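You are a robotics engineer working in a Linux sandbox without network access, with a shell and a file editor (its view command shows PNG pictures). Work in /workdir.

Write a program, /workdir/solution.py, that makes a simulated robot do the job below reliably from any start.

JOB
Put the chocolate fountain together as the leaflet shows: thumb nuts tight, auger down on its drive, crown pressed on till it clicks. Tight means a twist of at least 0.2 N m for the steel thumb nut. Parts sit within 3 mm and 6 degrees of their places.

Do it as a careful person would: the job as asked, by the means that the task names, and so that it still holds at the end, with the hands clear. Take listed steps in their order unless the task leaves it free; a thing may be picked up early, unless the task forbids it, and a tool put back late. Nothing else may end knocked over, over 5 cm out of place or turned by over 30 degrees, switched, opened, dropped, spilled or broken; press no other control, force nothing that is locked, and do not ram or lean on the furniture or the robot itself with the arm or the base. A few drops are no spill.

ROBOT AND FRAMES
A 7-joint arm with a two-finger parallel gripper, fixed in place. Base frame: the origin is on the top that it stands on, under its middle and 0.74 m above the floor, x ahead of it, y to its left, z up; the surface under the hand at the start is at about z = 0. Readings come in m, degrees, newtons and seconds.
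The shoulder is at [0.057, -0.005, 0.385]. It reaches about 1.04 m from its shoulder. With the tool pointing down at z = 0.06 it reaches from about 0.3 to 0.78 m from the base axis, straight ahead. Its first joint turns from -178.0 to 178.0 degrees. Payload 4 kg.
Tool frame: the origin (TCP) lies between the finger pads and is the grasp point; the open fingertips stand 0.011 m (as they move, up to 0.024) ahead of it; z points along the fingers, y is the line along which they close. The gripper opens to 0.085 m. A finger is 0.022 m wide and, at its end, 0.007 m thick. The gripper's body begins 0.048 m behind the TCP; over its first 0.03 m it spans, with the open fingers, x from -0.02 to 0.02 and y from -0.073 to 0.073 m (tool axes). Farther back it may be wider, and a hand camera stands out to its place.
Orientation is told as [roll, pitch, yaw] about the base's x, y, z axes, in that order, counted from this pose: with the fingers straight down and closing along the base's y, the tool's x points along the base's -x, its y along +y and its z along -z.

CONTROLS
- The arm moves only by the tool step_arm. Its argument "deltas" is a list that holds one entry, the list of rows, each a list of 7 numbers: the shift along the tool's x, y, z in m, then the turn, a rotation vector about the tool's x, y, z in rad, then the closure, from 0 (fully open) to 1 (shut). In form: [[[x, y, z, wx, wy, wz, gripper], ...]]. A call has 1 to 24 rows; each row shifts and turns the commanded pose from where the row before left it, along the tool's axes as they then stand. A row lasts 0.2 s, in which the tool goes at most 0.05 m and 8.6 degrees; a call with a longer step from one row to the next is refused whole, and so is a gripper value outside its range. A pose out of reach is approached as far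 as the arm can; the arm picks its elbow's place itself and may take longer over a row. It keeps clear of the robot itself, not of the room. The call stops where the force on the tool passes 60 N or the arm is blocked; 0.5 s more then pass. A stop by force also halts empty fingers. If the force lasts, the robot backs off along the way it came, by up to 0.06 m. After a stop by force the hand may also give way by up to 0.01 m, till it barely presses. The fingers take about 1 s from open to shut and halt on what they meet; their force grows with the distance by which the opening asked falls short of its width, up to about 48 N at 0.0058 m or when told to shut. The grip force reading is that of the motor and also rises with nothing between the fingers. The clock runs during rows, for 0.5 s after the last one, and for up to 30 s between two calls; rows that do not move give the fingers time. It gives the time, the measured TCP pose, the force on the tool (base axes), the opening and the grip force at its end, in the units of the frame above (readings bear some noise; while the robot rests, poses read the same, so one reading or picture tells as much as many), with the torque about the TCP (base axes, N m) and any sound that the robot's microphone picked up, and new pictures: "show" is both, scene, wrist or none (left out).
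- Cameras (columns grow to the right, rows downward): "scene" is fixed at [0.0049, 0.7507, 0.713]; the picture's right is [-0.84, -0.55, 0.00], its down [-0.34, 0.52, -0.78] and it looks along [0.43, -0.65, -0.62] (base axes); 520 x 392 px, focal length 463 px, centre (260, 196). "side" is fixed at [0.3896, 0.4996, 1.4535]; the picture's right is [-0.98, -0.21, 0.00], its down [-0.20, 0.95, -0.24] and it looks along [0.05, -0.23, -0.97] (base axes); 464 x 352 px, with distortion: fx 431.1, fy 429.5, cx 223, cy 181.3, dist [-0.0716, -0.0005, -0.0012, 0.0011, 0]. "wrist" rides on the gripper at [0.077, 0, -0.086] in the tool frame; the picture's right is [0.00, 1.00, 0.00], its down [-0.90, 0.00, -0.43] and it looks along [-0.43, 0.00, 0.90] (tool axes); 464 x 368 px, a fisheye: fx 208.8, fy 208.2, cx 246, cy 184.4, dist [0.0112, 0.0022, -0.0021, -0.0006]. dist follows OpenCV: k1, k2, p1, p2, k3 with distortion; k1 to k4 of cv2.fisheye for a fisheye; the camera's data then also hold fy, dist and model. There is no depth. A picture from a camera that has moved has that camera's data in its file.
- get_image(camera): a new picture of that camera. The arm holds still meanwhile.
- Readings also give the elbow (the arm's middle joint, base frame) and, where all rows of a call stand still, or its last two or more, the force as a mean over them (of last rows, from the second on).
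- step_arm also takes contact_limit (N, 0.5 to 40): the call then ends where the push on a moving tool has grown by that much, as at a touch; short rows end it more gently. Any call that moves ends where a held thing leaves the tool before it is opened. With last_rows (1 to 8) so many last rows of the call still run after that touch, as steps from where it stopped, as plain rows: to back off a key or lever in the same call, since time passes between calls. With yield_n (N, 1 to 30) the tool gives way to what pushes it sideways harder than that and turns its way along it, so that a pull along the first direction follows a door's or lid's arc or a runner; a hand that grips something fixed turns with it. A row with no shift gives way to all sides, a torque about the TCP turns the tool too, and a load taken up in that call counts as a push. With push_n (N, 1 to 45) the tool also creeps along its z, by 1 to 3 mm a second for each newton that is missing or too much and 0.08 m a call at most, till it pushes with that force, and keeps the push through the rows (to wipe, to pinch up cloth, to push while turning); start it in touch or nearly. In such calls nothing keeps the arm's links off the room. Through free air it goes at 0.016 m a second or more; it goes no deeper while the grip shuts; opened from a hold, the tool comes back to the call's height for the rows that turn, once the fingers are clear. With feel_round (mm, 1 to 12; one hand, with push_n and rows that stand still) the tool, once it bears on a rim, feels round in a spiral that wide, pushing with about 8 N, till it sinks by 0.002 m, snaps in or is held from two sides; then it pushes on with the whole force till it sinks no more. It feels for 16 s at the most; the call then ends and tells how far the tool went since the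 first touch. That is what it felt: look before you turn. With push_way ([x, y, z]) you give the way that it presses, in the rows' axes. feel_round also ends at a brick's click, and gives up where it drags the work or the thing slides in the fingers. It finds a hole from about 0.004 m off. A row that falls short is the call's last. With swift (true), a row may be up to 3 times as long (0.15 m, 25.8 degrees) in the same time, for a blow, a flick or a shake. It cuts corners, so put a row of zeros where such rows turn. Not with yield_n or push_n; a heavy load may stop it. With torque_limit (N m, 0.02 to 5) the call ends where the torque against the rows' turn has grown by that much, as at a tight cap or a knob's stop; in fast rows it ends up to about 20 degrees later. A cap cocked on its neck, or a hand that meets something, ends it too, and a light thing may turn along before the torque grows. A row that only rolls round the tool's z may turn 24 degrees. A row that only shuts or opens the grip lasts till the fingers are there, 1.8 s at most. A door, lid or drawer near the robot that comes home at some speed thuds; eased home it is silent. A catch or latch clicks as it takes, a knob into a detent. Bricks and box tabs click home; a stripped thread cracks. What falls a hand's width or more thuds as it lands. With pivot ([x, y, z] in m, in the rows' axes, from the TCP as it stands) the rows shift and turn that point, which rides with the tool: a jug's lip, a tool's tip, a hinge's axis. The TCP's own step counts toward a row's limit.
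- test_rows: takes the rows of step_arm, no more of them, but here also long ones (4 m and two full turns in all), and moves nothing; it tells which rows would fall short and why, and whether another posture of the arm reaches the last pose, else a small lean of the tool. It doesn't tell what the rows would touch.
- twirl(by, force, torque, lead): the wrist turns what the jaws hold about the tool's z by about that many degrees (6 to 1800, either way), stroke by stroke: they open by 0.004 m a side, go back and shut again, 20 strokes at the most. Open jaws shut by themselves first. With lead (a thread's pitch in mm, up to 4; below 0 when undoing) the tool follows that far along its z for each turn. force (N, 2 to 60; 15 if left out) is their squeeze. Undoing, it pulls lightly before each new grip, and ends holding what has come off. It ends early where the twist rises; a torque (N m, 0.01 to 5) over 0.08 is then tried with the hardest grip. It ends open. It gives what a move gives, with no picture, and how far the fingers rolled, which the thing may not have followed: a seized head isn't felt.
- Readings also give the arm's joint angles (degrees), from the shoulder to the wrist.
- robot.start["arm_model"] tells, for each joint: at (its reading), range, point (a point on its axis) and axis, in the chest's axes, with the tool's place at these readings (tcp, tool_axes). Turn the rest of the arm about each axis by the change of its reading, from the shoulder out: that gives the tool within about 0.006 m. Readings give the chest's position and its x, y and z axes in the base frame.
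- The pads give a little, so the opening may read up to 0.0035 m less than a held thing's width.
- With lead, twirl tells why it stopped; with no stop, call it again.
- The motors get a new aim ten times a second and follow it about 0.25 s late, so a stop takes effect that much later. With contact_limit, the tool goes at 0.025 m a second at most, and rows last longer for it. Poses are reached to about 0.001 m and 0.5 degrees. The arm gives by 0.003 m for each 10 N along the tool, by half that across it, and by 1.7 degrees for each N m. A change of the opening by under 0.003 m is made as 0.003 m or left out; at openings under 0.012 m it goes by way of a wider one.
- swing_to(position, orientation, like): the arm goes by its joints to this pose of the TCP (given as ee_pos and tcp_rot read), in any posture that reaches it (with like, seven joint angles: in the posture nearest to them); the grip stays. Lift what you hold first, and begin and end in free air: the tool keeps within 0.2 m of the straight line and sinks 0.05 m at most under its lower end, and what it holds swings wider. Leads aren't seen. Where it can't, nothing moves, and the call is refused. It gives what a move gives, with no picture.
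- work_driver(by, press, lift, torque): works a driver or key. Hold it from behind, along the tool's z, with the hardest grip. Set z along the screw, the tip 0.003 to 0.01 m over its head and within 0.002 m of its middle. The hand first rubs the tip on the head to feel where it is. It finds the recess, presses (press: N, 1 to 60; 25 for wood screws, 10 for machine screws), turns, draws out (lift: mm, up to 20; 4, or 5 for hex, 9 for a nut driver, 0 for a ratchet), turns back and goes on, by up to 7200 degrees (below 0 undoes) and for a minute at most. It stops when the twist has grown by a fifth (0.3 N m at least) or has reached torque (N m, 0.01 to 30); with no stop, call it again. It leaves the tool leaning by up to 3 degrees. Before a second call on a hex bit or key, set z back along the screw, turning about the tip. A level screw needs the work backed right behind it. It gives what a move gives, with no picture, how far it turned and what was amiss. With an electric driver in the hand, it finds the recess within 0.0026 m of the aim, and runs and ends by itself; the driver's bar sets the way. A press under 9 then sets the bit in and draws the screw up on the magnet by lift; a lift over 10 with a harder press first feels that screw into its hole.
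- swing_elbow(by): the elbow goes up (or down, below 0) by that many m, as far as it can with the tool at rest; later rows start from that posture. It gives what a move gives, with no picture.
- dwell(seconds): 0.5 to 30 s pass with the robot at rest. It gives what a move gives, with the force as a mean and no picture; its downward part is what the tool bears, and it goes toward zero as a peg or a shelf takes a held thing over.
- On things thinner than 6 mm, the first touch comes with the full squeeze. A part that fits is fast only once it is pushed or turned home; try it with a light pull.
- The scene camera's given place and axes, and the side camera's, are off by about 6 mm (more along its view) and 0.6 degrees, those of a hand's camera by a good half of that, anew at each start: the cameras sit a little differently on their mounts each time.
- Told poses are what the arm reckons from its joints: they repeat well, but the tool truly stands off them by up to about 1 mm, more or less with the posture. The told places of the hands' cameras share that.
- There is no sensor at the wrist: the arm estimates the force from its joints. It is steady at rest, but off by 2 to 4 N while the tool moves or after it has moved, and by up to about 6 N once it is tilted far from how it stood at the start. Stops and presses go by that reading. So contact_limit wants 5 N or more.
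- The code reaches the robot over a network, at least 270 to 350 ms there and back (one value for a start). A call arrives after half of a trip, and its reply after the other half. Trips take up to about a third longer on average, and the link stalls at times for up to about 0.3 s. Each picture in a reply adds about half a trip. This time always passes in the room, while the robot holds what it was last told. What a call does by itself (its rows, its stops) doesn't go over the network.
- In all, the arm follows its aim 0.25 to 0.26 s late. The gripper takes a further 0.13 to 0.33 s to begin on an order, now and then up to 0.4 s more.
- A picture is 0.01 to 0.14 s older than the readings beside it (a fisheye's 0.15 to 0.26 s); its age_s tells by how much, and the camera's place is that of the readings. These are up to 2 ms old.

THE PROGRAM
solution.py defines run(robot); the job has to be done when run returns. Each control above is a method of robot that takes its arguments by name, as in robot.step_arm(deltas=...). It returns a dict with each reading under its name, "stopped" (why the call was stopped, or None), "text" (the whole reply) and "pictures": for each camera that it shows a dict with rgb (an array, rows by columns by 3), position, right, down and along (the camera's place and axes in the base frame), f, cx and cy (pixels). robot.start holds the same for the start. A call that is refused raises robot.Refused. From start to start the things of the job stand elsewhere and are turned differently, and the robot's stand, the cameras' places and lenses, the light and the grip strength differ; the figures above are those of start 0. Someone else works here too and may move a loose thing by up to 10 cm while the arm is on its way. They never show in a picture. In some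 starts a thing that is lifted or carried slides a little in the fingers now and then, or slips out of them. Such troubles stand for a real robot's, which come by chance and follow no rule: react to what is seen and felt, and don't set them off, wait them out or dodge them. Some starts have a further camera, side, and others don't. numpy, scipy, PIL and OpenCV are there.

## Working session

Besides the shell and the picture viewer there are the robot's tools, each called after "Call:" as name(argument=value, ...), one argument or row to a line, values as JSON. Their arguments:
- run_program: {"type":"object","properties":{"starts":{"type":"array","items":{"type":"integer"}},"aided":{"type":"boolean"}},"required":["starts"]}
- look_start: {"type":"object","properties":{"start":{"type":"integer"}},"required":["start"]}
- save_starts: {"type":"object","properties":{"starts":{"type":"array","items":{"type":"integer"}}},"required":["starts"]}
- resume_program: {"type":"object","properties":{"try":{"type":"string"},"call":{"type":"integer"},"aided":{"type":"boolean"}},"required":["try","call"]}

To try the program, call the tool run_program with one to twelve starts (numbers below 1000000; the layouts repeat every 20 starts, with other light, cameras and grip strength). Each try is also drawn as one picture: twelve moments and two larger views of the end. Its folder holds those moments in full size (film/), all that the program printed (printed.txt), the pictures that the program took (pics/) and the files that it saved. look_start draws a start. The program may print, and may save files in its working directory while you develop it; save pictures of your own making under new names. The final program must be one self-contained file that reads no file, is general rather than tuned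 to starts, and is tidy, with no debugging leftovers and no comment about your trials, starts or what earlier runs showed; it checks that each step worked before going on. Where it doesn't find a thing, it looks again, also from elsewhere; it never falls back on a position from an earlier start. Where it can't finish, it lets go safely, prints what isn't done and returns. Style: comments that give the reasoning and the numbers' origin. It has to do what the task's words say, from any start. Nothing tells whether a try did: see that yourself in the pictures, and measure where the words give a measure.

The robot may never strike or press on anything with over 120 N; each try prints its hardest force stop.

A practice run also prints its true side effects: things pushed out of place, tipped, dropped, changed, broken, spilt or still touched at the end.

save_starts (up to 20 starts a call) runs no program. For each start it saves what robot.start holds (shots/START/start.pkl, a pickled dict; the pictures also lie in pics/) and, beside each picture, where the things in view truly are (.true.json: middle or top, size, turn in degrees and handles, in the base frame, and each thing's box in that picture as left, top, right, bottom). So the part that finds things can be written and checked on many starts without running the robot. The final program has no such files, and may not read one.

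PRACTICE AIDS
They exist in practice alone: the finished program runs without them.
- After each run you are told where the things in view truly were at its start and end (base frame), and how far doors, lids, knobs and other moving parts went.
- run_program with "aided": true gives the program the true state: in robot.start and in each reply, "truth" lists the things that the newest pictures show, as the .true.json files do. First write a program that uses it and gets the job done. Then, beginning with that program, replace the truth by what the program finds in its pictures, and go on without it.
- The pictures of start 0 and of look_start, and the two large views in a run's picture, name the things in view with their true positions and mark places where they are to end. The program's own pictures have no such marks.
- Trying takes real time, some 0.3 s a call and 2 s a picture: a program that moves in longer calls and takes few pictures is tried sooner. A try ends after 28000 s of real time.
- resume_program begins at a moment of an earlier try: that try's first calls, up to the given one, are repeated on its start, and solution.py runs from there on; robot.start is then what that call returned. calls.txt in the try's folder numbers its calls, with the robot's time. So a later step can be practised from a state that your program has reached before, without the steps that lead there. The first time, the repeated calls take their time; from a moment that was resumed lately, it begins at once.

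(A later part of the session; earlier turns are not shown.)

```bash
cd /workdir && ls -la . src dev runs && cat src/a_head.py src/b_kin.py
```

```text
.:
total 68
drwxr-xr-x  9 agent agent  4096 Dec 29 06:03 .
drwxr-xr-x 22 root  root   4096 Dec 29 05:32 ..
drwxr-xr-x  2 agent agent  4096 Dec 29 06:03 dev
drwxr-xr-x  2 agent agent  4096 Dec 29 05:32 pics
drwxr-xr-x 13 agent agent  4096 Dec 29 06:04 runs
drwxr-xr-x 22 agent agent  4096 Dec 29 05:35 shots
-rw-r--r--  1 agent agent 21253 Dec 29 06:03 solution.py
drwxr-xr-x  2 agent agent  4096 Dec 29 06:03 src
drwxr-xr-x  3 agent agent  4096 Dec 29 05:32 start0
-rw-r--r--  1 agent agent   956 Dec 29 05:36 tr.py
drwxr-xr-x  2 agent agent  4096 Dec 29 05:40 v

dev:
total 68
drwxr-xr-x 2 agent agent 4096 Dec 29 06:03 .
drwxr-xr-x 9 agent agent 4096 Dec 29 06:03 ..
-rw-r--r-- 1 agent agent 1369 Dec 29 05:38 e1.py
-rw-r--r-- 1 agent agent 1075 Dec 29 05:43 e2.py
-rw-r--r-- 1 agent agent 1182 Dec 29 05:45 e3.py
-rw-r--r-- 1 agent agent 1301 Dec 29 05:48 e4.py
-rw-r--r-- 1 agent agent 1301 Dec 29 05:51 e5.py
-rw-r--r-- 1 agent agent 1683 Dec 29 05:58 e6.py
-rw-r--r-- 1 agent agent 2695 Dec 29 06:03 e7.py
-rw-r--r-- 1 agent agent 1072 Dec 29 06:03 hook.py
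-rw-r--r-- 1 agent agent   32 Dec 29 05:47 last.sh
-rw-r--r-- 1 agent agent 7006 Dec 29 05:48 lib0.py
-rw-r--r-- 1 agent agent  452 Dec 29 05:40 mont.py
-rw-r--r-- 1 agent agent  597 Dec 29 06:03 rl.py
-rw-r--r-- 1 agent agent  708 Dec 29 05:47 show.py
-rw-r--r-- 1 agent agent 1466 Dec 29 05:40 vis.py

runs:
total 52
drwxr-xr-x 13 agent agent 4096 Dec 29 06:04 .
drwxr-xr-x  9 agent agent 4096 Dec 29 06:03 ..
drwxr-xr-x  3 agent agent 4096 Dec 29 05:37 002_start1
drwxr-xr-x  4 agent agent 4096 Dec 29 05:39 003_start0
drwxr-xr-x  4 agent agent 4096 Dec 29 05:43 004_start0
drwxr-xr-x  4 agent agent 4096 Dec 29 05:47 005_start0
drwxr-xr-x  4 agent agent 4096 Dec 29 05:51 006_start0
drwxr-xr-x  4 agent agent 4096 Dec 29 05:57 007_start0
drwxr-xr-x  4 agent agent 4096 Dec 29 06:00 008_start0
drwxr-xr-x  4 agent agent 4096 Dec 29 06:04 009_start20
drwxr-xr-x  4 agent agent 4096 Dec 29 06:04 009_start22
drwxr-xr-x  4 agent agent 4096 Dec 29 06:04 009_start29
drwxr-xr-x  4 agent agent 4096 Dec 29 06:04 009_start32

src:
total 28
drwxr-xr-x 2 agent agent 4096 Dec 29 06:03 .
drwxr-xr-x 9 agent agent 4096 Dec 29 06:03 ..
-rw-r--r-- 1 agent agent 1946 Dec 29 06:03 a_head.py
-rw-r--r-- 1 agent agent 8083 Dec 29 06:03 b_kin.py
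-rw-r--r-- 1 agent agent 7457 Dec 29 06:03 c_arm.py
"""Put the chocolate fountain together in the leaflet's order.

Seal on the drive, column on the studs, two thumb nuts, auger, large tier, sleeve, middle
tier, sleeve, small tier, crown.  Every part is found with the hand camera just before it is
gripped and measured again in the hand beside its place.  Lengths are in m, angles in degrees.
"""
import itertools
from collections import namedtuple

import cv2
import numpy as np
from scipy.ndimage import map_coordinates, maximum_filter
from scipy.optimize import least_squares, minimize
from scipy.spatial.transform import Rotation

UP = np.array([0.0, 0.0, 1.0])


class Trouble(Exception):
    """A step did not work; it may be tried again."""


class Lost(Trouble):
    """The part has left the fingers."""


# ---------------------------------------------------------------------------- geometry

def rot_z(deg):
    c, s = np.cos(np.radians(deg)), np.sin(np.radians(deg))
    return np.array([[c, -s, 0], [s, c, 0], [0, 0, 1]])


def rot_y(deg):
    c, s = np.cos(np.radians(deg)), np.sin(np.radians(deg))
    return np.array([[c, 0, s], [0, 1, 0], [-s, 0, c]])


def rot_of(vector):
    return Rotation.from_rotvec(vector).as_matrix()


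def turn_of(matrix):
    return Rotation.from_matrix(matrix).as_rotvec()


def heading(deg):
    return rot_z(deg)[:, 0]


def bearing(v):
    return float(np.degrees(np.arctan2(v[1], v[0])))


def wrap(deg, period=360):
    return (deg + period / 2) % period - period / 2


def at(p, z):
    return np.array([p[0], p[1], z])


def apart(a, b):
    """Level distance of two points."""
    return float(np.hypot(a[0] - b[0], a[1] - b[1]))


FINGERS_DOWN = np.diag([-1.0, 1.0, -1.0])


def hand_axes(side, lean):
    """Tool axes with the camera on the bearing `side` and the jaws closing level.

    lean > 0 tips the hand toward the camera's side, lean < 0 brings the camera on top.
    """
    return rot_z(side + 180) @ FINGERS_DOWN @ rot_y(-lean)


# ---------------------------------------------------------------------------- the arm's shape

# Shoulder, link lengths and the links' side offsets: arm_model with all joints turned to zero.
SHOULDER = np.array([0.06, 0.0, 0.3848])
UPPER_ARM, FOREARM, WRIST_TO_TCP = 0.4208, 0.3143, 0.3095
JOINT_LOW = np.array([-175, -126, -175, 2, -175, -117, -175])
JOINT_HIGH = np.array([175, 126, 175, 145, 175, 117, 175])
HALF_TURN = np.diag([-1.0, -1.0, 1.0])
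CAMERA_IN_HAND = np.array([0.077, 0.0, -0.086])
WIDEST = 0.085


def forward(q):
    """TCP, tool axes, elbow and wrist at the joint angles q."""
    upper = rot_z(q[0]) @ rot_y(q[1])
    rolled = upper @ rot_z(-q[2])
    elbow = SHOULDER + upper @ [0, -0.0118, UPPER_ARM] + rolled @ [0, 0.0128, 0]
    fore = rolled @ rot_y(q[3])
    wrist = elbow + FOREARM * fore[:, 2]
    axes = fore @ rot_z(-q[4]) @ rot_y(q[5]) @ rot_z(-q[6]) @ HALF_TURN
    return wrist + WRIST_TO_TCP * axes[:, 2], axes, elbow, wrist


def inverse(p, axes, swivel, flip):
    """Joint angles for a pose (side offsets neglected), or None if it is out of reach.

    swivel turns the elbow away from its highest place; flip (+-1) is the wrist bend's sign.
    """
    reach = p - WRIST_TO_TCP * axes[:, 2] - SHOULDER
    d = np.linalg.norm(reach)
    bend = (d * d - UPPER_ARM ** 2 - FOREARM ** 2) / (2 * UPPER_ARM * FOREARM)
    if abs(bend) >= 1:
        return None
    u = reach / d
    top = (UP - u * u[2]) / np.hypot(u[0], u[1])
    across = np.array([u[1], -u[0], 0]) / np.hypot(u[0], u[1])
    out = top * np.cos(np.radians(swivel)) + across * np.sin(np.radians(swivel))
    along = (d * d + UPPER_ARM ** 2 - FOREARM ** 2) / (2 * d)
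    elbow = along * u + np.sqrt(UPPER_ARM ** 2 - along ** 2) * out
    sign = 1 if elbow[:2] @ reach[:2] > 0 else -1
    q1, q2 = bearing(sign * elbow), sign * np.degrees(np.arccos(elbow[2] / UPPER_ARM))
    upper = rot_z(q1) @ rot_y(q2)
    q3, q4 = -bearing(upper.T @ (reach - elbow)), np.degrees(np.arccos(bend))
    m = (upper @ rot_z(-q3) @ rot_y(q4)).T @ axes @ HALF_TURN
    q6 = flip * np.degrees(np.arccos(np.clip(m[2, 2], -1, 1)))
    return np.array([q1, q2, q3, q4, -bearing(flip * m[:, 2]), q6,
                     -bearing([-flip * m[2, 0], flip * m[2, 1]])])


def follow(q, p, axes):
    """The joint angles next to q that reach a nearby pose, as the arm's own rows find them."""
    q = np.array(q, float)
    for _ in range(40):
        p0, axes0 = forward(q)[:2]
        error = np.r_[p - p0, 0.3 * turn_of(axes @ axes0.T)]
        size = np.linalg.norm(error)
        if size < 3e-4:
            return q
        columns = []
        for step in np.eye(7) * 0.01:
            p1, axes1 = forward(q + step)[:2]
            m = axes1 @ axes0.T
            columns.append(np.r_[p1 - p0, 0.3 * m[2, 1], 0.3 * m[0, 2], 0.3 * m[1, 0]] / 0.01)
        jac = np.array(columns).T
        change = jac.T @ np.linalg.solve(jac @ jac.T + 1e-8 * np.eye(6),
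                                         error * min(1, 0.03 / size))
        q = np.clip(q + change, JOINT_LOW + 1, JOINT_HIGH - 1)
    return None


def joint_margin(q):
    """Degrees to the nearest joint stop; the elbow, which needs fewer, counts thrice."""
    room = np.minimum(q - JOINT_LOW, JOINT_HIGH - q)
    room[3] = min(3 * (JOINT_HIGH[3] - q[3]), q[3] - 10)
    return room.min()


def fingertip(opening):
    """How far the tips stand ahead of the TCP: 0.011 open, 0.024 shut, on a 0.057 link."""
    return 0.024 - 0.0573 + np.sqrt(0.0573 ** 2 - (opening / 2 - 0.006) ** 2)


def beads(a, b, radius):
    """Balls (x, y, z, radius) that fill the rod from a to b."""
    count = int(np.linalg.norm(np.subtract(b, a)) / max(radius, 0.006)) + 2
    return np.c_[np.linspace(a, b, count), np.full(count, radius)]


def hand_balls(opening):
    """The gripper as balls in the tool frame, after its outline in the scene camera."""
    h, t = opening / 2, fingertip(opening)
    rods = []
    for sx, sy in itertools.product((-1, 1), repeat=2):
        for x, (y0, z0), (y1, z1), radius in (
                (0.008, (h + 0.003, t - 0.003), (h + 0.003, t - 0.035), 0.003),   # pad
                (0.004, (h + 0.008, t - 0.012), (h + 0.008, t - 0.040), 0.004),   # its back
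                (0.008, (h + 0.007, t - 0.044), (h + 0.027, t - 0.050), 0.006),   # knuckle
                (0.007, (h + 0.027, t - 0.050), (0.064, -0.080), 0.007),          # outer link
                (0.014, (h + 0.007, t - 0.050), (0.013, -0.080), 0.006),          # inner link
                (0.011, (0.0, -0.054), (0.015, -0.054), 0.006),                   # palm
                (0.011, (0.015, -0.054), (0.038, -0.088), 0.006)):
            rods.append(beads((sx * x, sy * y0, z0), (sx * x, sy * y1, z1), radius))
    for y in (-0.014, 0, 0.014):                                  # the box opposite the camera
        rods.append(beads((-0.054, y, -0.090), (-0.054, y, -0.122), 0.004))
        rods.append(beads((-0.054, y, -0.090), (-0.036, y, -0.090), 0.004))
    rods.append([[*(0.028 * heading(a) - 0.114 * UP), 0.01] for a in range(0, 360, 30)])
    rods.append(beads((0, 0, -0.135), (0, 0, -0.21), 0.040))      # body
    rods.append(beads((0, 0, -0.24), (0, 0, -0.31), 0.050))       # wrist
    rods.append(beads((0.04, 0, -0.128), (0.07, 0, -0.11), 0.008))
    rods.append([[0.084, 0, -0.103, 0.021]])                      # hand camera
    rods.append(beads((0.064, -0.03, -0.16), (0.064, 0.03, -0.16), 0.022))
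    return np.vstack(rods)


def placed(balls, p, axes):
    return np.c_[p + balls[:, :3] @ axes.T, balls[:, 3]]


def link_balls(q):
    _, _, elbow, wrist = forward(q)
    return np.vstack([beads((SHOULDER + elbow) / 2, elbow, 0.055), beads(elbow, wrist, 0.05)])


class Room:
    """What the arm must keep clear of: upright rings, the table, the wall and the leaflet."""

    def __init__(self):
        # A ring is (x, y, inner radius, outer radius, bottom, top).  The robot's stand is a
        # plate 0.22 x 0.35 with a pole on one corner, and the arm's own foot.
        self.rings = {'stand': [(0.01, y, 0, 0.115, 0, 0.105) for y in (-0.04, 0.03, 0.1)]
                      + [(0.09, y, 0, 0.04, 0, 0.105) for y in (-0.11, -0.04, 0.04, 0.11, 0.18)]
                      + [(-0.06, 0.17, 0, 0.04, 0, 2.0), (0.06, 0, 0, 0.06, 0, 0.44)]}
        self.blocks = {}    # convex bodies: rows (normal, offset), the normals pointing out

    def clearance(self, balls, skip=()):
        p, radius = balls[:, :3], balls[:, 3]
        rings = np.array([r for name, own in self.rings.items() if name not in skip for r in own])
        rho = np.hypot(p[:, :1] - rings[:, 0], p[:, 1:2] - rings[:, 1])
        level = np.maximum(np.maximum(rings[:, 2] - rho, rho - rings[:, 3]), 0)
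        upright = np.maximum(np.maximum(rings[:, 4] - p[:, 2:], p[:, 2:] - rings[:, 5]), 0)
        gap = np.hypot(level, upright).min(axis=1)
        if 'table' not in skip:
            gap = np.minimum(gap, p[:, 2])
        for name, faces in self.blocks.items():
            if name not in skip:
                gap = np.minimum(gap, (p @ faces[:, :3].T - faces[:, 3]).max(axis=1))
        return float((gap - radius).min())

    def postures(self, poses):
        """(cost, joint angles per pose) for every posture that follows the poses freely."""
        found = []
        for swivel, flip in itertools.product((0, 25, -25), (1, -1)):
            qs = [inverse(p, axes, swivel, flip) for p, axes in poses]
            if any(q is None for q in qs):
                break
            margin = min(joint_margin(q) for q in qs)
            jump = max([np.abs(a - b).max() for a, b in zip(qs, qs[1:])], default=0)
            if margin < 7 or jump > 75:
                continue
            if min(self.clearance(link_balls(q)) for q in (qs[0], qs[-1])) < 0.03:
                continue
            # A nearly straight wrist makes small turns of the tool into large ones of joints.
            straight = max(0, 20 - min(abs(q[5]) for q in qs))
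            found.append((0.6 * abs(swivel) + 2 * max(0, 30 - margin) + 3 * straight, qs))
        return found
```

```bash
cd /workdir && cat src/c_arm.py dev/hook.py dev/e7.py dev/rl.py dev/lib0.py
```

```text
# ---------------------------------------------------------------------------- moving

def travel_cost(q_from, q_to):
    change = np.abs(q_to - q_from)
    return 0.3 * change.max() + 0.08 * change.sum()


class Arm:
    """The robot's controls, with the commanded pose kept track of."""

    def __init__(self, robot, room):
        self.robot, self.room = robot, room
        self.read(robot.start)
        self.aim = (self.p, self.axes)
        self.opening = WIDEST       # as asked of the jaws
        self.load = None            # balls of the held part, in the tool frame

    def read(self, reply):
        self.reply = reply
        self.p = np.array(reply['ee_pos'])
        self.axes = (Rotation.from_euler('xyz', reply['tcp_rot'], degrees=True).as_matrix()
                     @ FINGERS_DOWN)
        self.q = np.array(reply['joint angles'])
        self.gap = reply['finger_gap']
        self.force, self.torque = np.array(reply['ft_force']), np.array(reply['ft_torque'])
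        return reply['stopped']

    def judge(self, stopped, expected=False):
        """Turn a stop that was not asked for into an exception."""
        if stopped and 'left the tool' in stopped:
            self.load = None
            raise Lost('the part slipped out of the fingers')
        if stopped and not expected:
            raise Trouble(stopped)

    def rows(self, poses, step, turn):
        """Rows through the poses, and the aim after each row.

        The robot takes rows to four decimals, so each row makes up for the rounding before it.
        A pose may carry a new opening as its third entry.
        """
        p, axes = self.aim
        rows, aims = [], []
        for goal, goal_axes, *opening in poses:
            self.opening = opening[0] if opening else self.opening
            closure = round(float(np.clip(1 - self.opening / WIDEST, 0, 1)), 4)
            p0, axes0, spin = p, axes, turn_of(axes.T @ goal_axes)
            count = int(max(np.linalg.norm(goal - p) / step,
                            np.degrees(np.linalg.norm(spin)) / turn)) + 1
            for share in np.arange(1, count + 1) / count:
                shift = np.round(axes.T @ (p0 + share * (goal - p0) - p), 4)
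                twist = np.round(turn_of(axes.T @ axes0 @ rot_of(share * spin)), 4)
                if opening and np.abs(shift).max() <= 1e-4 and np.abs(twist).max() <= 2e-4:
                    shift, twist = np.zeros(3), np.zeros(3)     # a still row waits for the jaws
                p, axes = p + axes @ shift, axes @ rot_of(twist)
                rows.append([*map(float, shift), *map(float, twist), closure])
                aims.append((p, axes))
        return rows, aims

    def move(self, *poses, step=0.035, turn=8.4, **options):
        """Go through the poses in straight lines; true if a limit that was asked for ended it."""
        rows, aims = self.rows(poses, step, turn)
        for first in range(0, len(rows), 24):
            start = self.aim[0]
            stopped = self.read(self.robot.step_arm(deltas=[rows[first:first + 24]], **options))
            self.aim = aims[first:first + 24][-1]
            if stopped and "row's line" in stopped and 'contact_limit' in options:
                way = (self.aim[0] - start) / np.linalg.norm(self.aim[0] - start)
                self.aim = (start + way * (way @ (self.p - start)), self.aim[1])
            elif stopped or 'push_n' in options:
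                self.aim = (self.p, self.axes)
            if stopped:
                self.judge(stopped, expected='as was asked' in stopped or 'push_n' in options)
                return True
        return False

    def shift(self, by, **options):
        return self.move((self.aim[0] + by, self.aim[1]), **options)

    def jaws(self, opening):
        self.move((*self.aim, opening))

    def rest(self, seconds=0.5):
        self.judge(self.read(self.robot.dwell(seconds=seconds)))

    def balls(self):
        hand = hand_balls(min(self.gap, WIDEST))
        return hand if self.load is None else np.vstack([hand, self.load])

    def swing(self, q, pose=None):
        """Go by the joints to q, halving the way where swing_to finds it too crooked."""
        p, axes = pose or forward(q)[:2]
        orientation = Rotation.from_matrix(axes @ FINGERS_DOWN).as_euler('xyz', degrees=True)
        way = np.array([forward(s)[0] for s in np.linspace(self.q, q, 9)])
        crooked = (np.linalg.norm(way - np.linspace(way[0], way[-1], 9), axis=1).max() > 0.14
                   or way[:, 2].min() < min(way[0, 2], way[-1, 2]) - 0.035)
        if not crooked:
            try:
                stopped = self.read(self.robot.swing_to(
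                    position=p.tolist(), orientation=orientation.tolist(), like=q.tolist()))
            except self.robot.Refused as refusal:
                if np.abs(q - self.q).max() < 20:
                    raise Trouble(f'no way there: {refusal}')
            else:
                self.aim = (self.p, self.axes) if stopped else (p, axes)
                return self.judge(stopped)
        self.swing((self.q + q) / 2)
        self.swing(q, pose)

    def way_is_free(self, q_from, q_to, margin):
        balls = self.balls()
        count = int(np.abs(q_to - q_from).sum() / 8) + 3
        for q in np.linspace(q_from, q_to, count):
            body = np.vstack([placed(balls, *forward(q)[:2]), link_balls(q)])
            if self.room.clearance(body) < margin:
                return False
        return True

    def travel(self, pose, q):
        """Go to a pose in the posture q: up as far as the way needs, across, and down."""
        lifts = (0, 0.03, 0.06, 0.1, 0.15, 0.21, 0.28)
        starts = {h: follow(self.q, self.aim[0] + h * UP, self.aim[1]) for h in lifts}
        ends = {h: follow(q, pose[0] + h * UP, pose[1]) for h in lifts}
        # The margin covers what is not known exactly: places of things, and the swing's path.
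        for margin in (0.025, 0.012):
            for a, b in sorted(itertools.product(lifts, lifts), key=lambda h: max(h) + sum(h)):
                if starts[a] is None or ends[b] is None:
                    continue
                if self.way_is_free(starts[a], ends[b], margin):
                    if a:
                        self.shift(a * UP)
                    self.swing(ends[b], (pose[0] + b * UP, pose[1]))
                    if b:
                        self.move(pose)
                    return
        raise Trouble('found no free way for the arm')

    def choose(self, options, q_from=None):
        """The cheapest of options (cost, poses, anything) that the arm can follow.

        Returns (cost, joint angles per pose, poses, anything), or None.
        """
        q_from = self.q if q_from is None else q_from
        best = None
        for own, poses, rest in sorted(options, key=lambda option: option[0]):
            if best and own > best[0]:
                break
            for cost, qs in self.room.postures(poses):
                cost += own + travel_cost(q_from, qs[0])
                if not best or cost < best[0]:
                    best = (cost, qs, poses, rest)
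        return best

    def go_to_best(self, options):
        """Travel to the first pose of the cheapest option; returns its poses and extras."""
        best = self.choose(options)
        if not best:
            raise Trouble('out of the arm\'s reach')
        self.travel(best[2][0], best[1][0])
        return best[2], best[3]


# ---- dev hook
import pickle, time
class Rec:
    def __init__(s,robot):
        s._r=robot; s.start=robot.start; s.Refused=robot.Refused; s.log=[]; s.n=0; s.tag=''; s.truth={}
        s._note('start',{},robot.start)
    def _note(s,name,kw,o):
        if o.get('truth') is not None: s.last_truth=o['truth']
        d={k:v for k,v in o.items() if k not in('pictures',)}
        d['pictures']={c:dict({k:v for k,v in p.items() if k!='rgb'},png=cv2.imencode('.png',p['rgb'])[1]) for c,p in (o.get('pictures') or {}).items()}
        with open('log.pkl','ab') as f: pickle.dump((s.n,name,kw,d,s.tag),f)
    def __getattr__(s,name):
        def call(**kw):
            o=getattr(s._r,name)(**kw); s.n+=1; s._note(name,kw,o); return o
        return call
def brief(o):
    t=[l for l in o['text'].split('\n') if not l.startswith(('chest','elbow','joint','clock','ee_pos','tcp_rot','ft_','finger','gripper','mean'))]
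    return f"t{o['clock']} p{o['ee_pos']} r{o['tcp_rot']} F{o['ft_force']} M{o['ft_torque']} gap{o['finger_gap']} gf{o['gripper_force']} {' | '.join(t)[:260]}"
def view_pose(target,dist,side,lean):
    axes=hand_axes(side,lean); along=axes@np.array([-0.43,0,0.903]); along=axes@rot_y(8)@np.array([-0.43,0,0.903])
    return target-dist*along-axes@CAMERA_IN_HAND,axes
def run(robot):
    robot=Rec(robot); room=Room(); arm=Arm(robot,room)
    T={}
    def upd():
        cnt={}
        for t in robot.last_truth:
            k=t['name']; cnt[k]=cnt.get(k,0)+1; T[k+(str(cnt[k]) if cnt[k]>1 else '')]=t
    def shot(tag):
        robot.tag=tag; arm.rest(); arm.read(robot.get_image(camera='wrist')); upd()
    upd()
    arm.shift((0.45-arm.p[2])*UP)
    arm.go_to_best([(0,[(0.43*heading(45)+0.5*UP,hand_axes(225,-5))],None)]); shot('survey')
    for k,t in T.items():
        c=t['centre']
        if 'leaflet' not in k and 'board' not in k and 'tray' not in k: room.rings[k]=[(c[0],c[1],0,t['size'][0]/2 if t['size'][2]<0.1 else 0.03,0,t['foot_top_z'][1])]
    B=np.array(T['chocolate fountain base']['centre']); S=np.array(T['spacer sleeve']['centre'])
    tray=np.mean([T[k+' fountain tier']['centre'] for k in ('small','middle','large')],axis=0)
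    n=heading(bearing(S-tray)-90); room.blocks['wall']=np.array([[*n,-0.13]])
    def look(tag,target,dist,sides,leans):
        hb=hand_balls(0.085); opts=[]
        for s in sides:
            for l in leans:
                pose=view_pose(target,dist,s,l)
                if room.clearance(placed(hb,*pose))>0.025: opts.append((abs(l-leans[0])+0.5*abs(wrap(s-sides[0])),[pose],None))
        try: arm.go_to_best(opts); shot(tag)
        except Trouble as e: print(tag,e)
    al=lambda s:[s+d for d in (0,15,-15,30,-30)]
    look('tray',at(tray,0.02),0.42,al(bearing(-tray)),(0,10,20))
    look('tray2',at(tray,0.02),0.27,al(bearing(-tray)+60),(-10,0,10,20))
    for s,l,d in ((0,-10,0.3),(60,0,0.17),(150,0,0.17),(240,-15,0.17),(240,15,0.17)):
        look('bowl',at(B,0.075),d,al(bearing(-B)+s-120),(l,l+10,l-10))
    Bd=np.mean([T[k]['centre'] for k in ('spacer sleeve','fountain crown','shaft seal','fountain auger') if k in T],axis=0)
    look('board',at(Bd,0.02),0.42,al(bearing(n)),(-10,0,10))
    N=(np.array(T['steel thumb nut']['centre'])+T['steel thumb nut2']['centre']+T['spacer sleeve']['centre'])/3
    for s,l,d in ((-135,0,0.19),(-45,-15,0.26),(45,10,0.17),(135,-10,0.18),(90,15,0.25),(0,-20,0.16)):
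        look('cal',at(N,0.03),d,al(bearing(n)+s),(l,l+10,l-10,l-20))
    look('column',at(T['fountain column']['centre'],0.1),0.24,al(T['fountain column']['yaw']-90),(15,25,5))
    look('auger',at(T['fountain auger']['centre'],0.15),0.2,al(T['fountain auger']['yaw']-90),(15,25,5))
    print({k:(v['centre'],v['yaw']) for k,v in T.items() if k.split()[-1] in ('leaflet','tray','board')})
import pickle,glob,cv2,numpy as np,os
def rundir(n=None):
    if n is None: return sorted(glob.glob('/workdir/runs/*'))[-1]
    return glob.glob('/workdir/runs/%03d_*'%int(n))[0]
def load(n=None):
    out=[]
    with open(rundir(n)+'/log.pkl','rb') as f:
        while True:
            try: e=pickle.load(f)
            except EOFError: break
            for p in e[3]['pictures'].values(): p['rgb']=cv2.imdecode(p.pop('png'),1)
            out.append(e)
    return out
def shots(n=None):
    return [dict(n=e[0],tag=e[4],pic=p,o=e[3],cam=c) for e in load(n) for c,p in e[3]['pictures'].items()]
import numpy as np, cv2, pickle, json
from scipy.spatial.transform import Rotation as Rot
VERB=False
R0=np.diag([-1.,1.,-1.])
def rot_of(rpy): return Rot.from_euler('xyz',rpy,degrees=True).as_matrix()@R0
def rpy_of(R): return Rot.from_matrix(R@R0).as_euler('xyz',degrees=True)
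def down(yaw): return rot_of([0,0,yaw])
CAM_T=np.array([0.077,0,-0.086])
def ray(pic,uv):
    uv=np.atleast_2d(np.asarray(uv,float))
    K=np.array([[pic['f'],0,pic['cx']],[0,pic.get('fy',pic['f']),pic['cy']],[0,0,1]])
    if pic.get('model')=='fisheye':
        x=(uv[:,0]-K[0,2])/K[0,0]; y=(uv[:,1]-K[1,2])/K[1,1]
        td=np.hypot(x,y); t=td.copy(); k=pic['dist']
        for _ in range(8): t=td/(1+k[0]*t**2+k[1]*t**4+k[2]*t**6+k[3]*t**8)
        s=np.sin(t)/np.maximum(td,1e-9)
        d=np.c_[x*s,y*s,np.cos(t)]
    else:
        n=cv2.undistortPoints(uv[:,None],K,np.array(pic.get('dist',np.zeros(5)),float))[:,0]
        d=np.c_[n,np.ones(len(n))]; d/=np.linalg.norm(d,axis=1)[:,None]
    return d@np.array([pic['right'],pic['down'],pic['along']])
def hit(pic,uv,z):
    d=ray(pic,uv); p=np.array(pic['position']); return p+d*((z-p[2])/d[:,2])[:,None]
def proj(pic,P):
    P=np.asarray(P,float); c=(P-np.array(pic['position']))@np.array([pic['right'],pic['down'],pic['along']]).T
    x,y,z=c[...,0],c[...,1],c[...,2]
    if pic.get('model')=='fisheye':
        r=np.hypot(x,y); t=np.arctan2(r,z); k=pic['dist']
        s=t*(1+k[0]*t**2+k[1]*t**4+k[2]*t**6+k[3]*t**8)/np.maximum(r,1e-12)
        a,b=x*s,y*s
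    else:
        a,b=x/z,y/z
        if 'dist' in pic:
            k1,k2,p1,p2,k3=pic['dist']; r2=a*a+b*b; g=1+k1*r2+k2*r2**2+k3*r2**3
            a,b=a*g+2*p1*a*b+p2*(r2+2*a*a),b*g+p1*(r2+2*b*b)+2*p2*a*b
    return np.stack([pic['f']*a+pic['cx'],pic.get('fy',pic['f'])*b+pic['cy']],-1)
class Arm:
    def __init__(s,robot):
        s.r=robot; s.take(robot.start); s.g=0.; s.shots=[]
    def take(s,o):
        s.o=o; s.p=np.array(o['ee_pos']); s.R=rot_of(o['tcp_rot']); return o
    def rows(s,p,R,step=0.04,turn=8.0,g=None):
        g=s.g if g is None else g
        rv=Rot.from_matrix(s.R.T@R).as_rotvec(); d=np.asarray(p)-s.p
        n=int(max(1,np.ceil(np.linalg.norm(d)/step),np.ceil(np.degrees(np.linalg.norm(rv))/turn)))
        out=[]
        for i in range(n):
            Ri=s.R@Rot.from_rotvec(rv*i/n).as_matrix()
            out.append([*(Ri.T@d/n),*(rv/n),g])
        return [[float(x) for x in r] for r in out]
    def go(s,p,R=None,step=0.04,turn=8.0,g=None,**kw):
        R=s.R if R is None else R
        rows=s.rows(p,R,step,turn,g)
        if g is not None: s.g=g
        for i in range(0,len(rows),24):
            o=s.take(s.r.step_arm(deltas=[rows[i:i+24]],**kw))
            if o['stopped']: print('STOP',o['stopped']); break
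        VERB and print('go',np.round(p,4),'err',np.round((s.p-p)*1000,1),'rot',o['tcp_rot'],'F',o['ft_force'],'q',o['joint angles'])
        return o
    def shot(s,name,cam='wrist'):
        o=s.r.get_image(camera=cam); pic=o['pictures'][cam]
        s.shots.append(dict(name=name,pic=pic,p=s.p,R=s.R,truth=o.get('truth')))
        pickle.dump(s.shots,open('shots.pkl','wb'))
        return pic
SH=np.array([0.06,0,0.3848]); L1,L2,L3=0.4208,0.3143,0.3095
def Rz(a): c,s=np.cos(a),np.sin(a); return np.array([[c,-s,0],[s,c,0],[0,0,1]])
def Ry(a): c,s=np.cos(a),np.sin(a); return np.array([[c,0,s],[0,1,0],[-s,0,c]])
def fk(q):
    q=np.radians(q)
    A=Rz(q[0])@Ry(q[1]); E=SH+A@[0,-0.0118,L1]
    B=A@Rz(-q[2]); E=E+B@[0,0.0128,0]; B=B@Ry(q[3]); W=E+B@[0,0,L2]
    C=B@Rz(-q[4])@Ry(q[5])@Rz(-q[6])@np.diag([-1,-1,1])
    return W+C@[0,0,L3],C,E,W
def ik(p,R,psi=0.,flip=False):
    W=np.asarray(p)-L3*R[:,2]; v=W-SH; d=np.linalg.norm(v)
    c=(d*d-L1*L1-L2*L2)/(2*L1*L2)
    if abs(c)>1: return None
    q4=np.arccos(c); u=v/d; up=np.array([0,0,1.])-u*u[2]; up/=np.linalg.norm(up)
    n=up*np.cos(np.radians(psi))+np.cross(u,up)*np.sin(np.radians(psi))
    a=(d*d+L1*L1-L2*L2)/(2*d); e=(a*u+np.sqrt(L1*L1-a*a)*n)/L1
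    q1=np.arctan2(e[1],e[0]); q2=np.arccos(e[2])
    if e[:2]@v[:2]<0: q1=np.arctan2(-e[1],-e[0]); q2=-q2
    A=Rz(q1)@Ry(q2); f=A.T@(v-e*L1); q3=-np.arctan2(f[1],f[0])
    M=(A@Rz(-q3)@Ry(q4)).T@R@np.diag([-1,-1,1])
    q6=np.arccos(np.clip(M[2,2],-1,1)); s=-1 if flip else 1
    q5=-np.arctan2(s*M[1,2],s*M[0,2]); q7=-np.arctan2(s*M[2,1],-s*M[2,0])
    return np.degrees([q1,q2,q3,q4,q5,s*q6,q7])
def swing(a,p,R,q):
    t=a.o['clock']
    o=a.take(a.r.swing_to(position=[float(x) for x in p],orientation=[float(x) for x in rpy_of(R)],like=[float(x) for x in q]))
    print('swing',np.round(p,4),'err',np.round((a.p-p)*1000,1),'rot',np.round(np.degrees(Rot.from_matrix(a.R@R.T).as_rotvec()),2),'F',o['ft_force'],'q',o['joint angles'],'want',np.round(q,1),'dt',round(o['clock']-t,1),o['stopped'])
    return o
import time
def lean(az,b):
    """tool pose whose camera side (+x) faces azimuth az; b>0 leans the hand toward the camera side"""
    return down(az+180)@Ry(np.radians(-b))
def tip(o): return 0.024-0.0573+np.sqrt(0.0573**2-(o/2-0.006)**2)
def clo(o): return float(np.clip(1-o/0.085,0,1))
def best_q(a,p,R):
    c=[]
    for psi in (0,15,-15):
      for fl in (False,True):
        q=ik(p,R,psi,fl)
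        if q is None: continue
        m=np.min(np.array([175,126,175,145,175,117,175])-np.abs(q))
        c.append((min(m,30)*3-abs(psi)-np.abs(q-a.o['joint angles']).max()*0.2,tuple(q)))
    return np.array(max(c)[1])
def sw(a,p,R): return swing(a,np.array(p,float),R,best_q(a,p,R))
def brief(o): return ' | '.join(l for l in o['text'].split('\n') if not l.startswith(('chest','elbow')))
def grip(a,o,n=1):
    a.g=clo(o); r=a.take(a.r.step_arm(deltas=[[[0,0,0,0,0,0,a.g]]*n])); print('grip',o,brief(r)); return r
def fine(a,p,R,n=2):
    a.go(p,R)
    for i in range(n):
        if np.linalg.norm(a.p-p)<0.00025: break
        a.go(p,R)
def T(a,name,cam='scene'):
    o=a.r.get_image(camera=cam); 
    a.shots.append(dict(name=name,pic=o['pictures'][cam],p=a.p,R=a.R,truth=o.get('truth'))); pickle.dump(a.shots,open('shots.pkl','wb'))
    for t in o['truth']:
        if name in t['name']: print('TRUTH',t)
Z=np.array([0,0,1.])
def brief(o):
    t=[l for l in o['text'].split('\n') if not l.startswith(('chest','elbow','joint','clock','ee_pos','tcp_rot','ft_','finger','gripper','mean'))]
    return f"t{o['clock']} p{o['ee_pos']} r{o['tcp_rot']} F{o['ft_force']} M{o['ft_torque']} gap{o['finger_gap']} gf{o['gripper_force']} {' | '.join(t)[:200]}"
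def grip(a,o,n=1):
    a.g=clo(o); r=a.take(a.r.step_arm(deltas=[[[0,0,0,0,0,0,a.g]]*n])); print('grip',o,brief(r)); return r
def swing(a,p,R,q):
    return a.take(a.r.swing_to(position=[float(x) for x in p],orientation=[float(x) for x in rpy_of(R)],like=[float(x) for x in q]))
def path_rows(p,R,poses,g):
    out=[]
    for p2,R2 in poses:
        out.append([float(x) for x in (*(R.T@(p2-p)),*Rot.from_matrix(R.T@R2).as_rotvec(),g)]); p,R=p2,R2
    return out
def where(a,name,cam='scene'):
    o=a.r.get_image(camera=cam)
    return [t for t in o['truth'] if name in t['name']]
```

```bash
cd /workdir && cat dev/vis.py dev/mont.py dev/show.py dev/last.sh; cat > dev/rl.py <<'E'
import pickle,glob,cv2,numpy as np,os
def rundir(n=None,s=None):
    if n is None: return sorted(glob.glob('/workdir/runs/*'))[-1]
    return sorted(glob.glob('/workdir/runs/%03d_start%s'%(int(n),'*' if s is None else s)))[0]
def load(n=None,s=None,pics=True):
    out=[]
    with open(rundir(n,s)+'/log.pkl','rb') as f:
        while True:
            try: e=pickle.load(f)
            except EOFError: break
            if pics:
                for p in e[3]['pictures'].values(): p['rgb']=cv2.imdecode(p.pop('png'),1)
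            out.append(e)
    return out
def shots(n=None,s=None):
    out=[];last=None
    for e in load(n,s):
        if 'ee_pos' in e[3]: last=e[3]
        for c,p in e[3]['pictures'].items(): out.append(dict(n=e[0],tag=e[4],pic=p,o=e[3],cam=c,r=last))
    return out
E
sed -i "s/arm.rest(); arm.read(robot.get_image(camera='wrist')); upd()/arm.rest(); robot.get_image(camera='wrist'); upd()/" dev/e7.py
cat > build.sh <<'E'
#!/bin/sh
# usage: build.sh extra files...   (dev build) ; no args: final build
cd /workdir
cat src/*.py "$@" > solution.py
python3 -m py_compile solution.py
E
chmod +x build.sh; ./build.sh dev/hook.py dev/e7.py
```

```text
import sys; sys.path.insert(0,'/workdir/dev')
from lib0 import *
from mont import mont
def elev(pic,c,ax,xr,zr,res=0.0002,grid=0.01):
    """picture resampled on the vertical plane through c along ax"""
    ax=np.array([np.cos(np.radians(ax)),np.sin(np.radians(ax)),0])
    xs=np.arange(xr[0],xr[1],res); zs=np.arange(zr[1],zr[0],-res)
    P=np.array([c[0],c[1],0])+xs[None,:,None]*ax+zs[:,None,None]*np.array([0,0,1])
    uv=proj(pic,P).astype(np.float32)
    im=cv2.remap(pic['rgb'],uv[...,0],uv[...,1],cv2.INTER_CUBIC)
    return gridon(im,xr,zr,res,grid)
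def plan(pic,c,z,ax,xr,yr,res=0.0002,grid=0.01):
    a=np.radians(ax); ex=np.array([np.cos(a),np.sin(a),0]); ey=np.array([-np.sin(a),np.cos(a),0])
    xs=np.arange(xr[0],xr[1],res); ys=np.arange(yr[1],yr[0],-res)
    P=np.array([c[0],c[1],z])+xs[None,:,None]*ex+ys[:,None,None]*ey
    uv=proj(pic,P).astype(np.float32)
    im=cv2.remap(pic['rgb'],uv[...,0],uv[...,1],cv2.INTER_CUBIC)
    return gridon(im,xr,yr,res,grid)
def gridon(im,xr,zr,res,grid):
    if not grid: return im
    im=im.copy()
    for x in np.arange(np.ceil(xr[0]/grid)*grid,xr[1],grid):
        u=int(round((x-xr[0])/res)); im[::6,min(u,im.shape[1]-1)]=(255,255,0); cv2.putText(im,f'{x*1000:.0f}',(u+2,12),0,0.4,(255,255,0))
    for z in np.arange(np.ceil(zr[0]/grid)*grid,zr[1],grid):
        v=int(round((zr[1]-z)/res)); im[min(v,im.shape[0]-1),::6]=(255,255,0); cv2.putText(im,f'{z*1000:.0f}',(2,v-2),0,0.4,(255,255,0))
    return im
import sys,pickle,numpy as np,cv2
def mont(ims,cols,out,scale=1):
    ims=[cv2.resize(i,None,fx=scale,fy=scale,interpolation=cv2.INTER_CUBIC) if scale!=1 else i for i in ims]
    h=max(i.shape[0] for i in ims); w=max(i.shape[1] for i in ims); rows=(len(ims)+cols-1)//cols
    M=np.zeros((rows*h,cols*w,3),np.uint8)
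    for k,i in enumerate(ims): M[(k//cols)*h:(k//cols)*h+i.shape[0],(k%cols)*w:(k%cols)*w+i.shape[1]]=i
    cv2.imwrite(out,M[...,::-1])
import sys; sys.path.insert(0,'/workdir/dev')
from vis import *
import glob
d=sorted(glob.glob('/workdir/runs/*'))[-1]
S=pickle.load(open(d+'/shots.pkl','rb'))
names=sys.argv[1].split(',') if len(sys.argv)>1 and sys.argv[1]!='all' else None
ims=[]
for s in S:
    if names and s['name'] not in names: continue
    im=s['pic']['rgb']
    if s['pic'].get('model')=='fisheye': im=im[110:330,126:366]
    else:
        u,v=proj(s['pic'],s['p']).astype(int); u=np.clip(u,80,im.shape[1]-80); v=np.clip(v,73,im.shape[0]-73); im=im[v-73:v+73,u-80:u+80]
    im=cv2.resize(im,(480,440),interpolation=cv2.INTER_CUBIC); cv2.putText(im,s['name'],(4,16),0,0.6,(255,255,0),2); ims.append(im)
mont(ims,4,'/workdir/v/a.png')
ls -d /workdir/runs/* | tail -1
```

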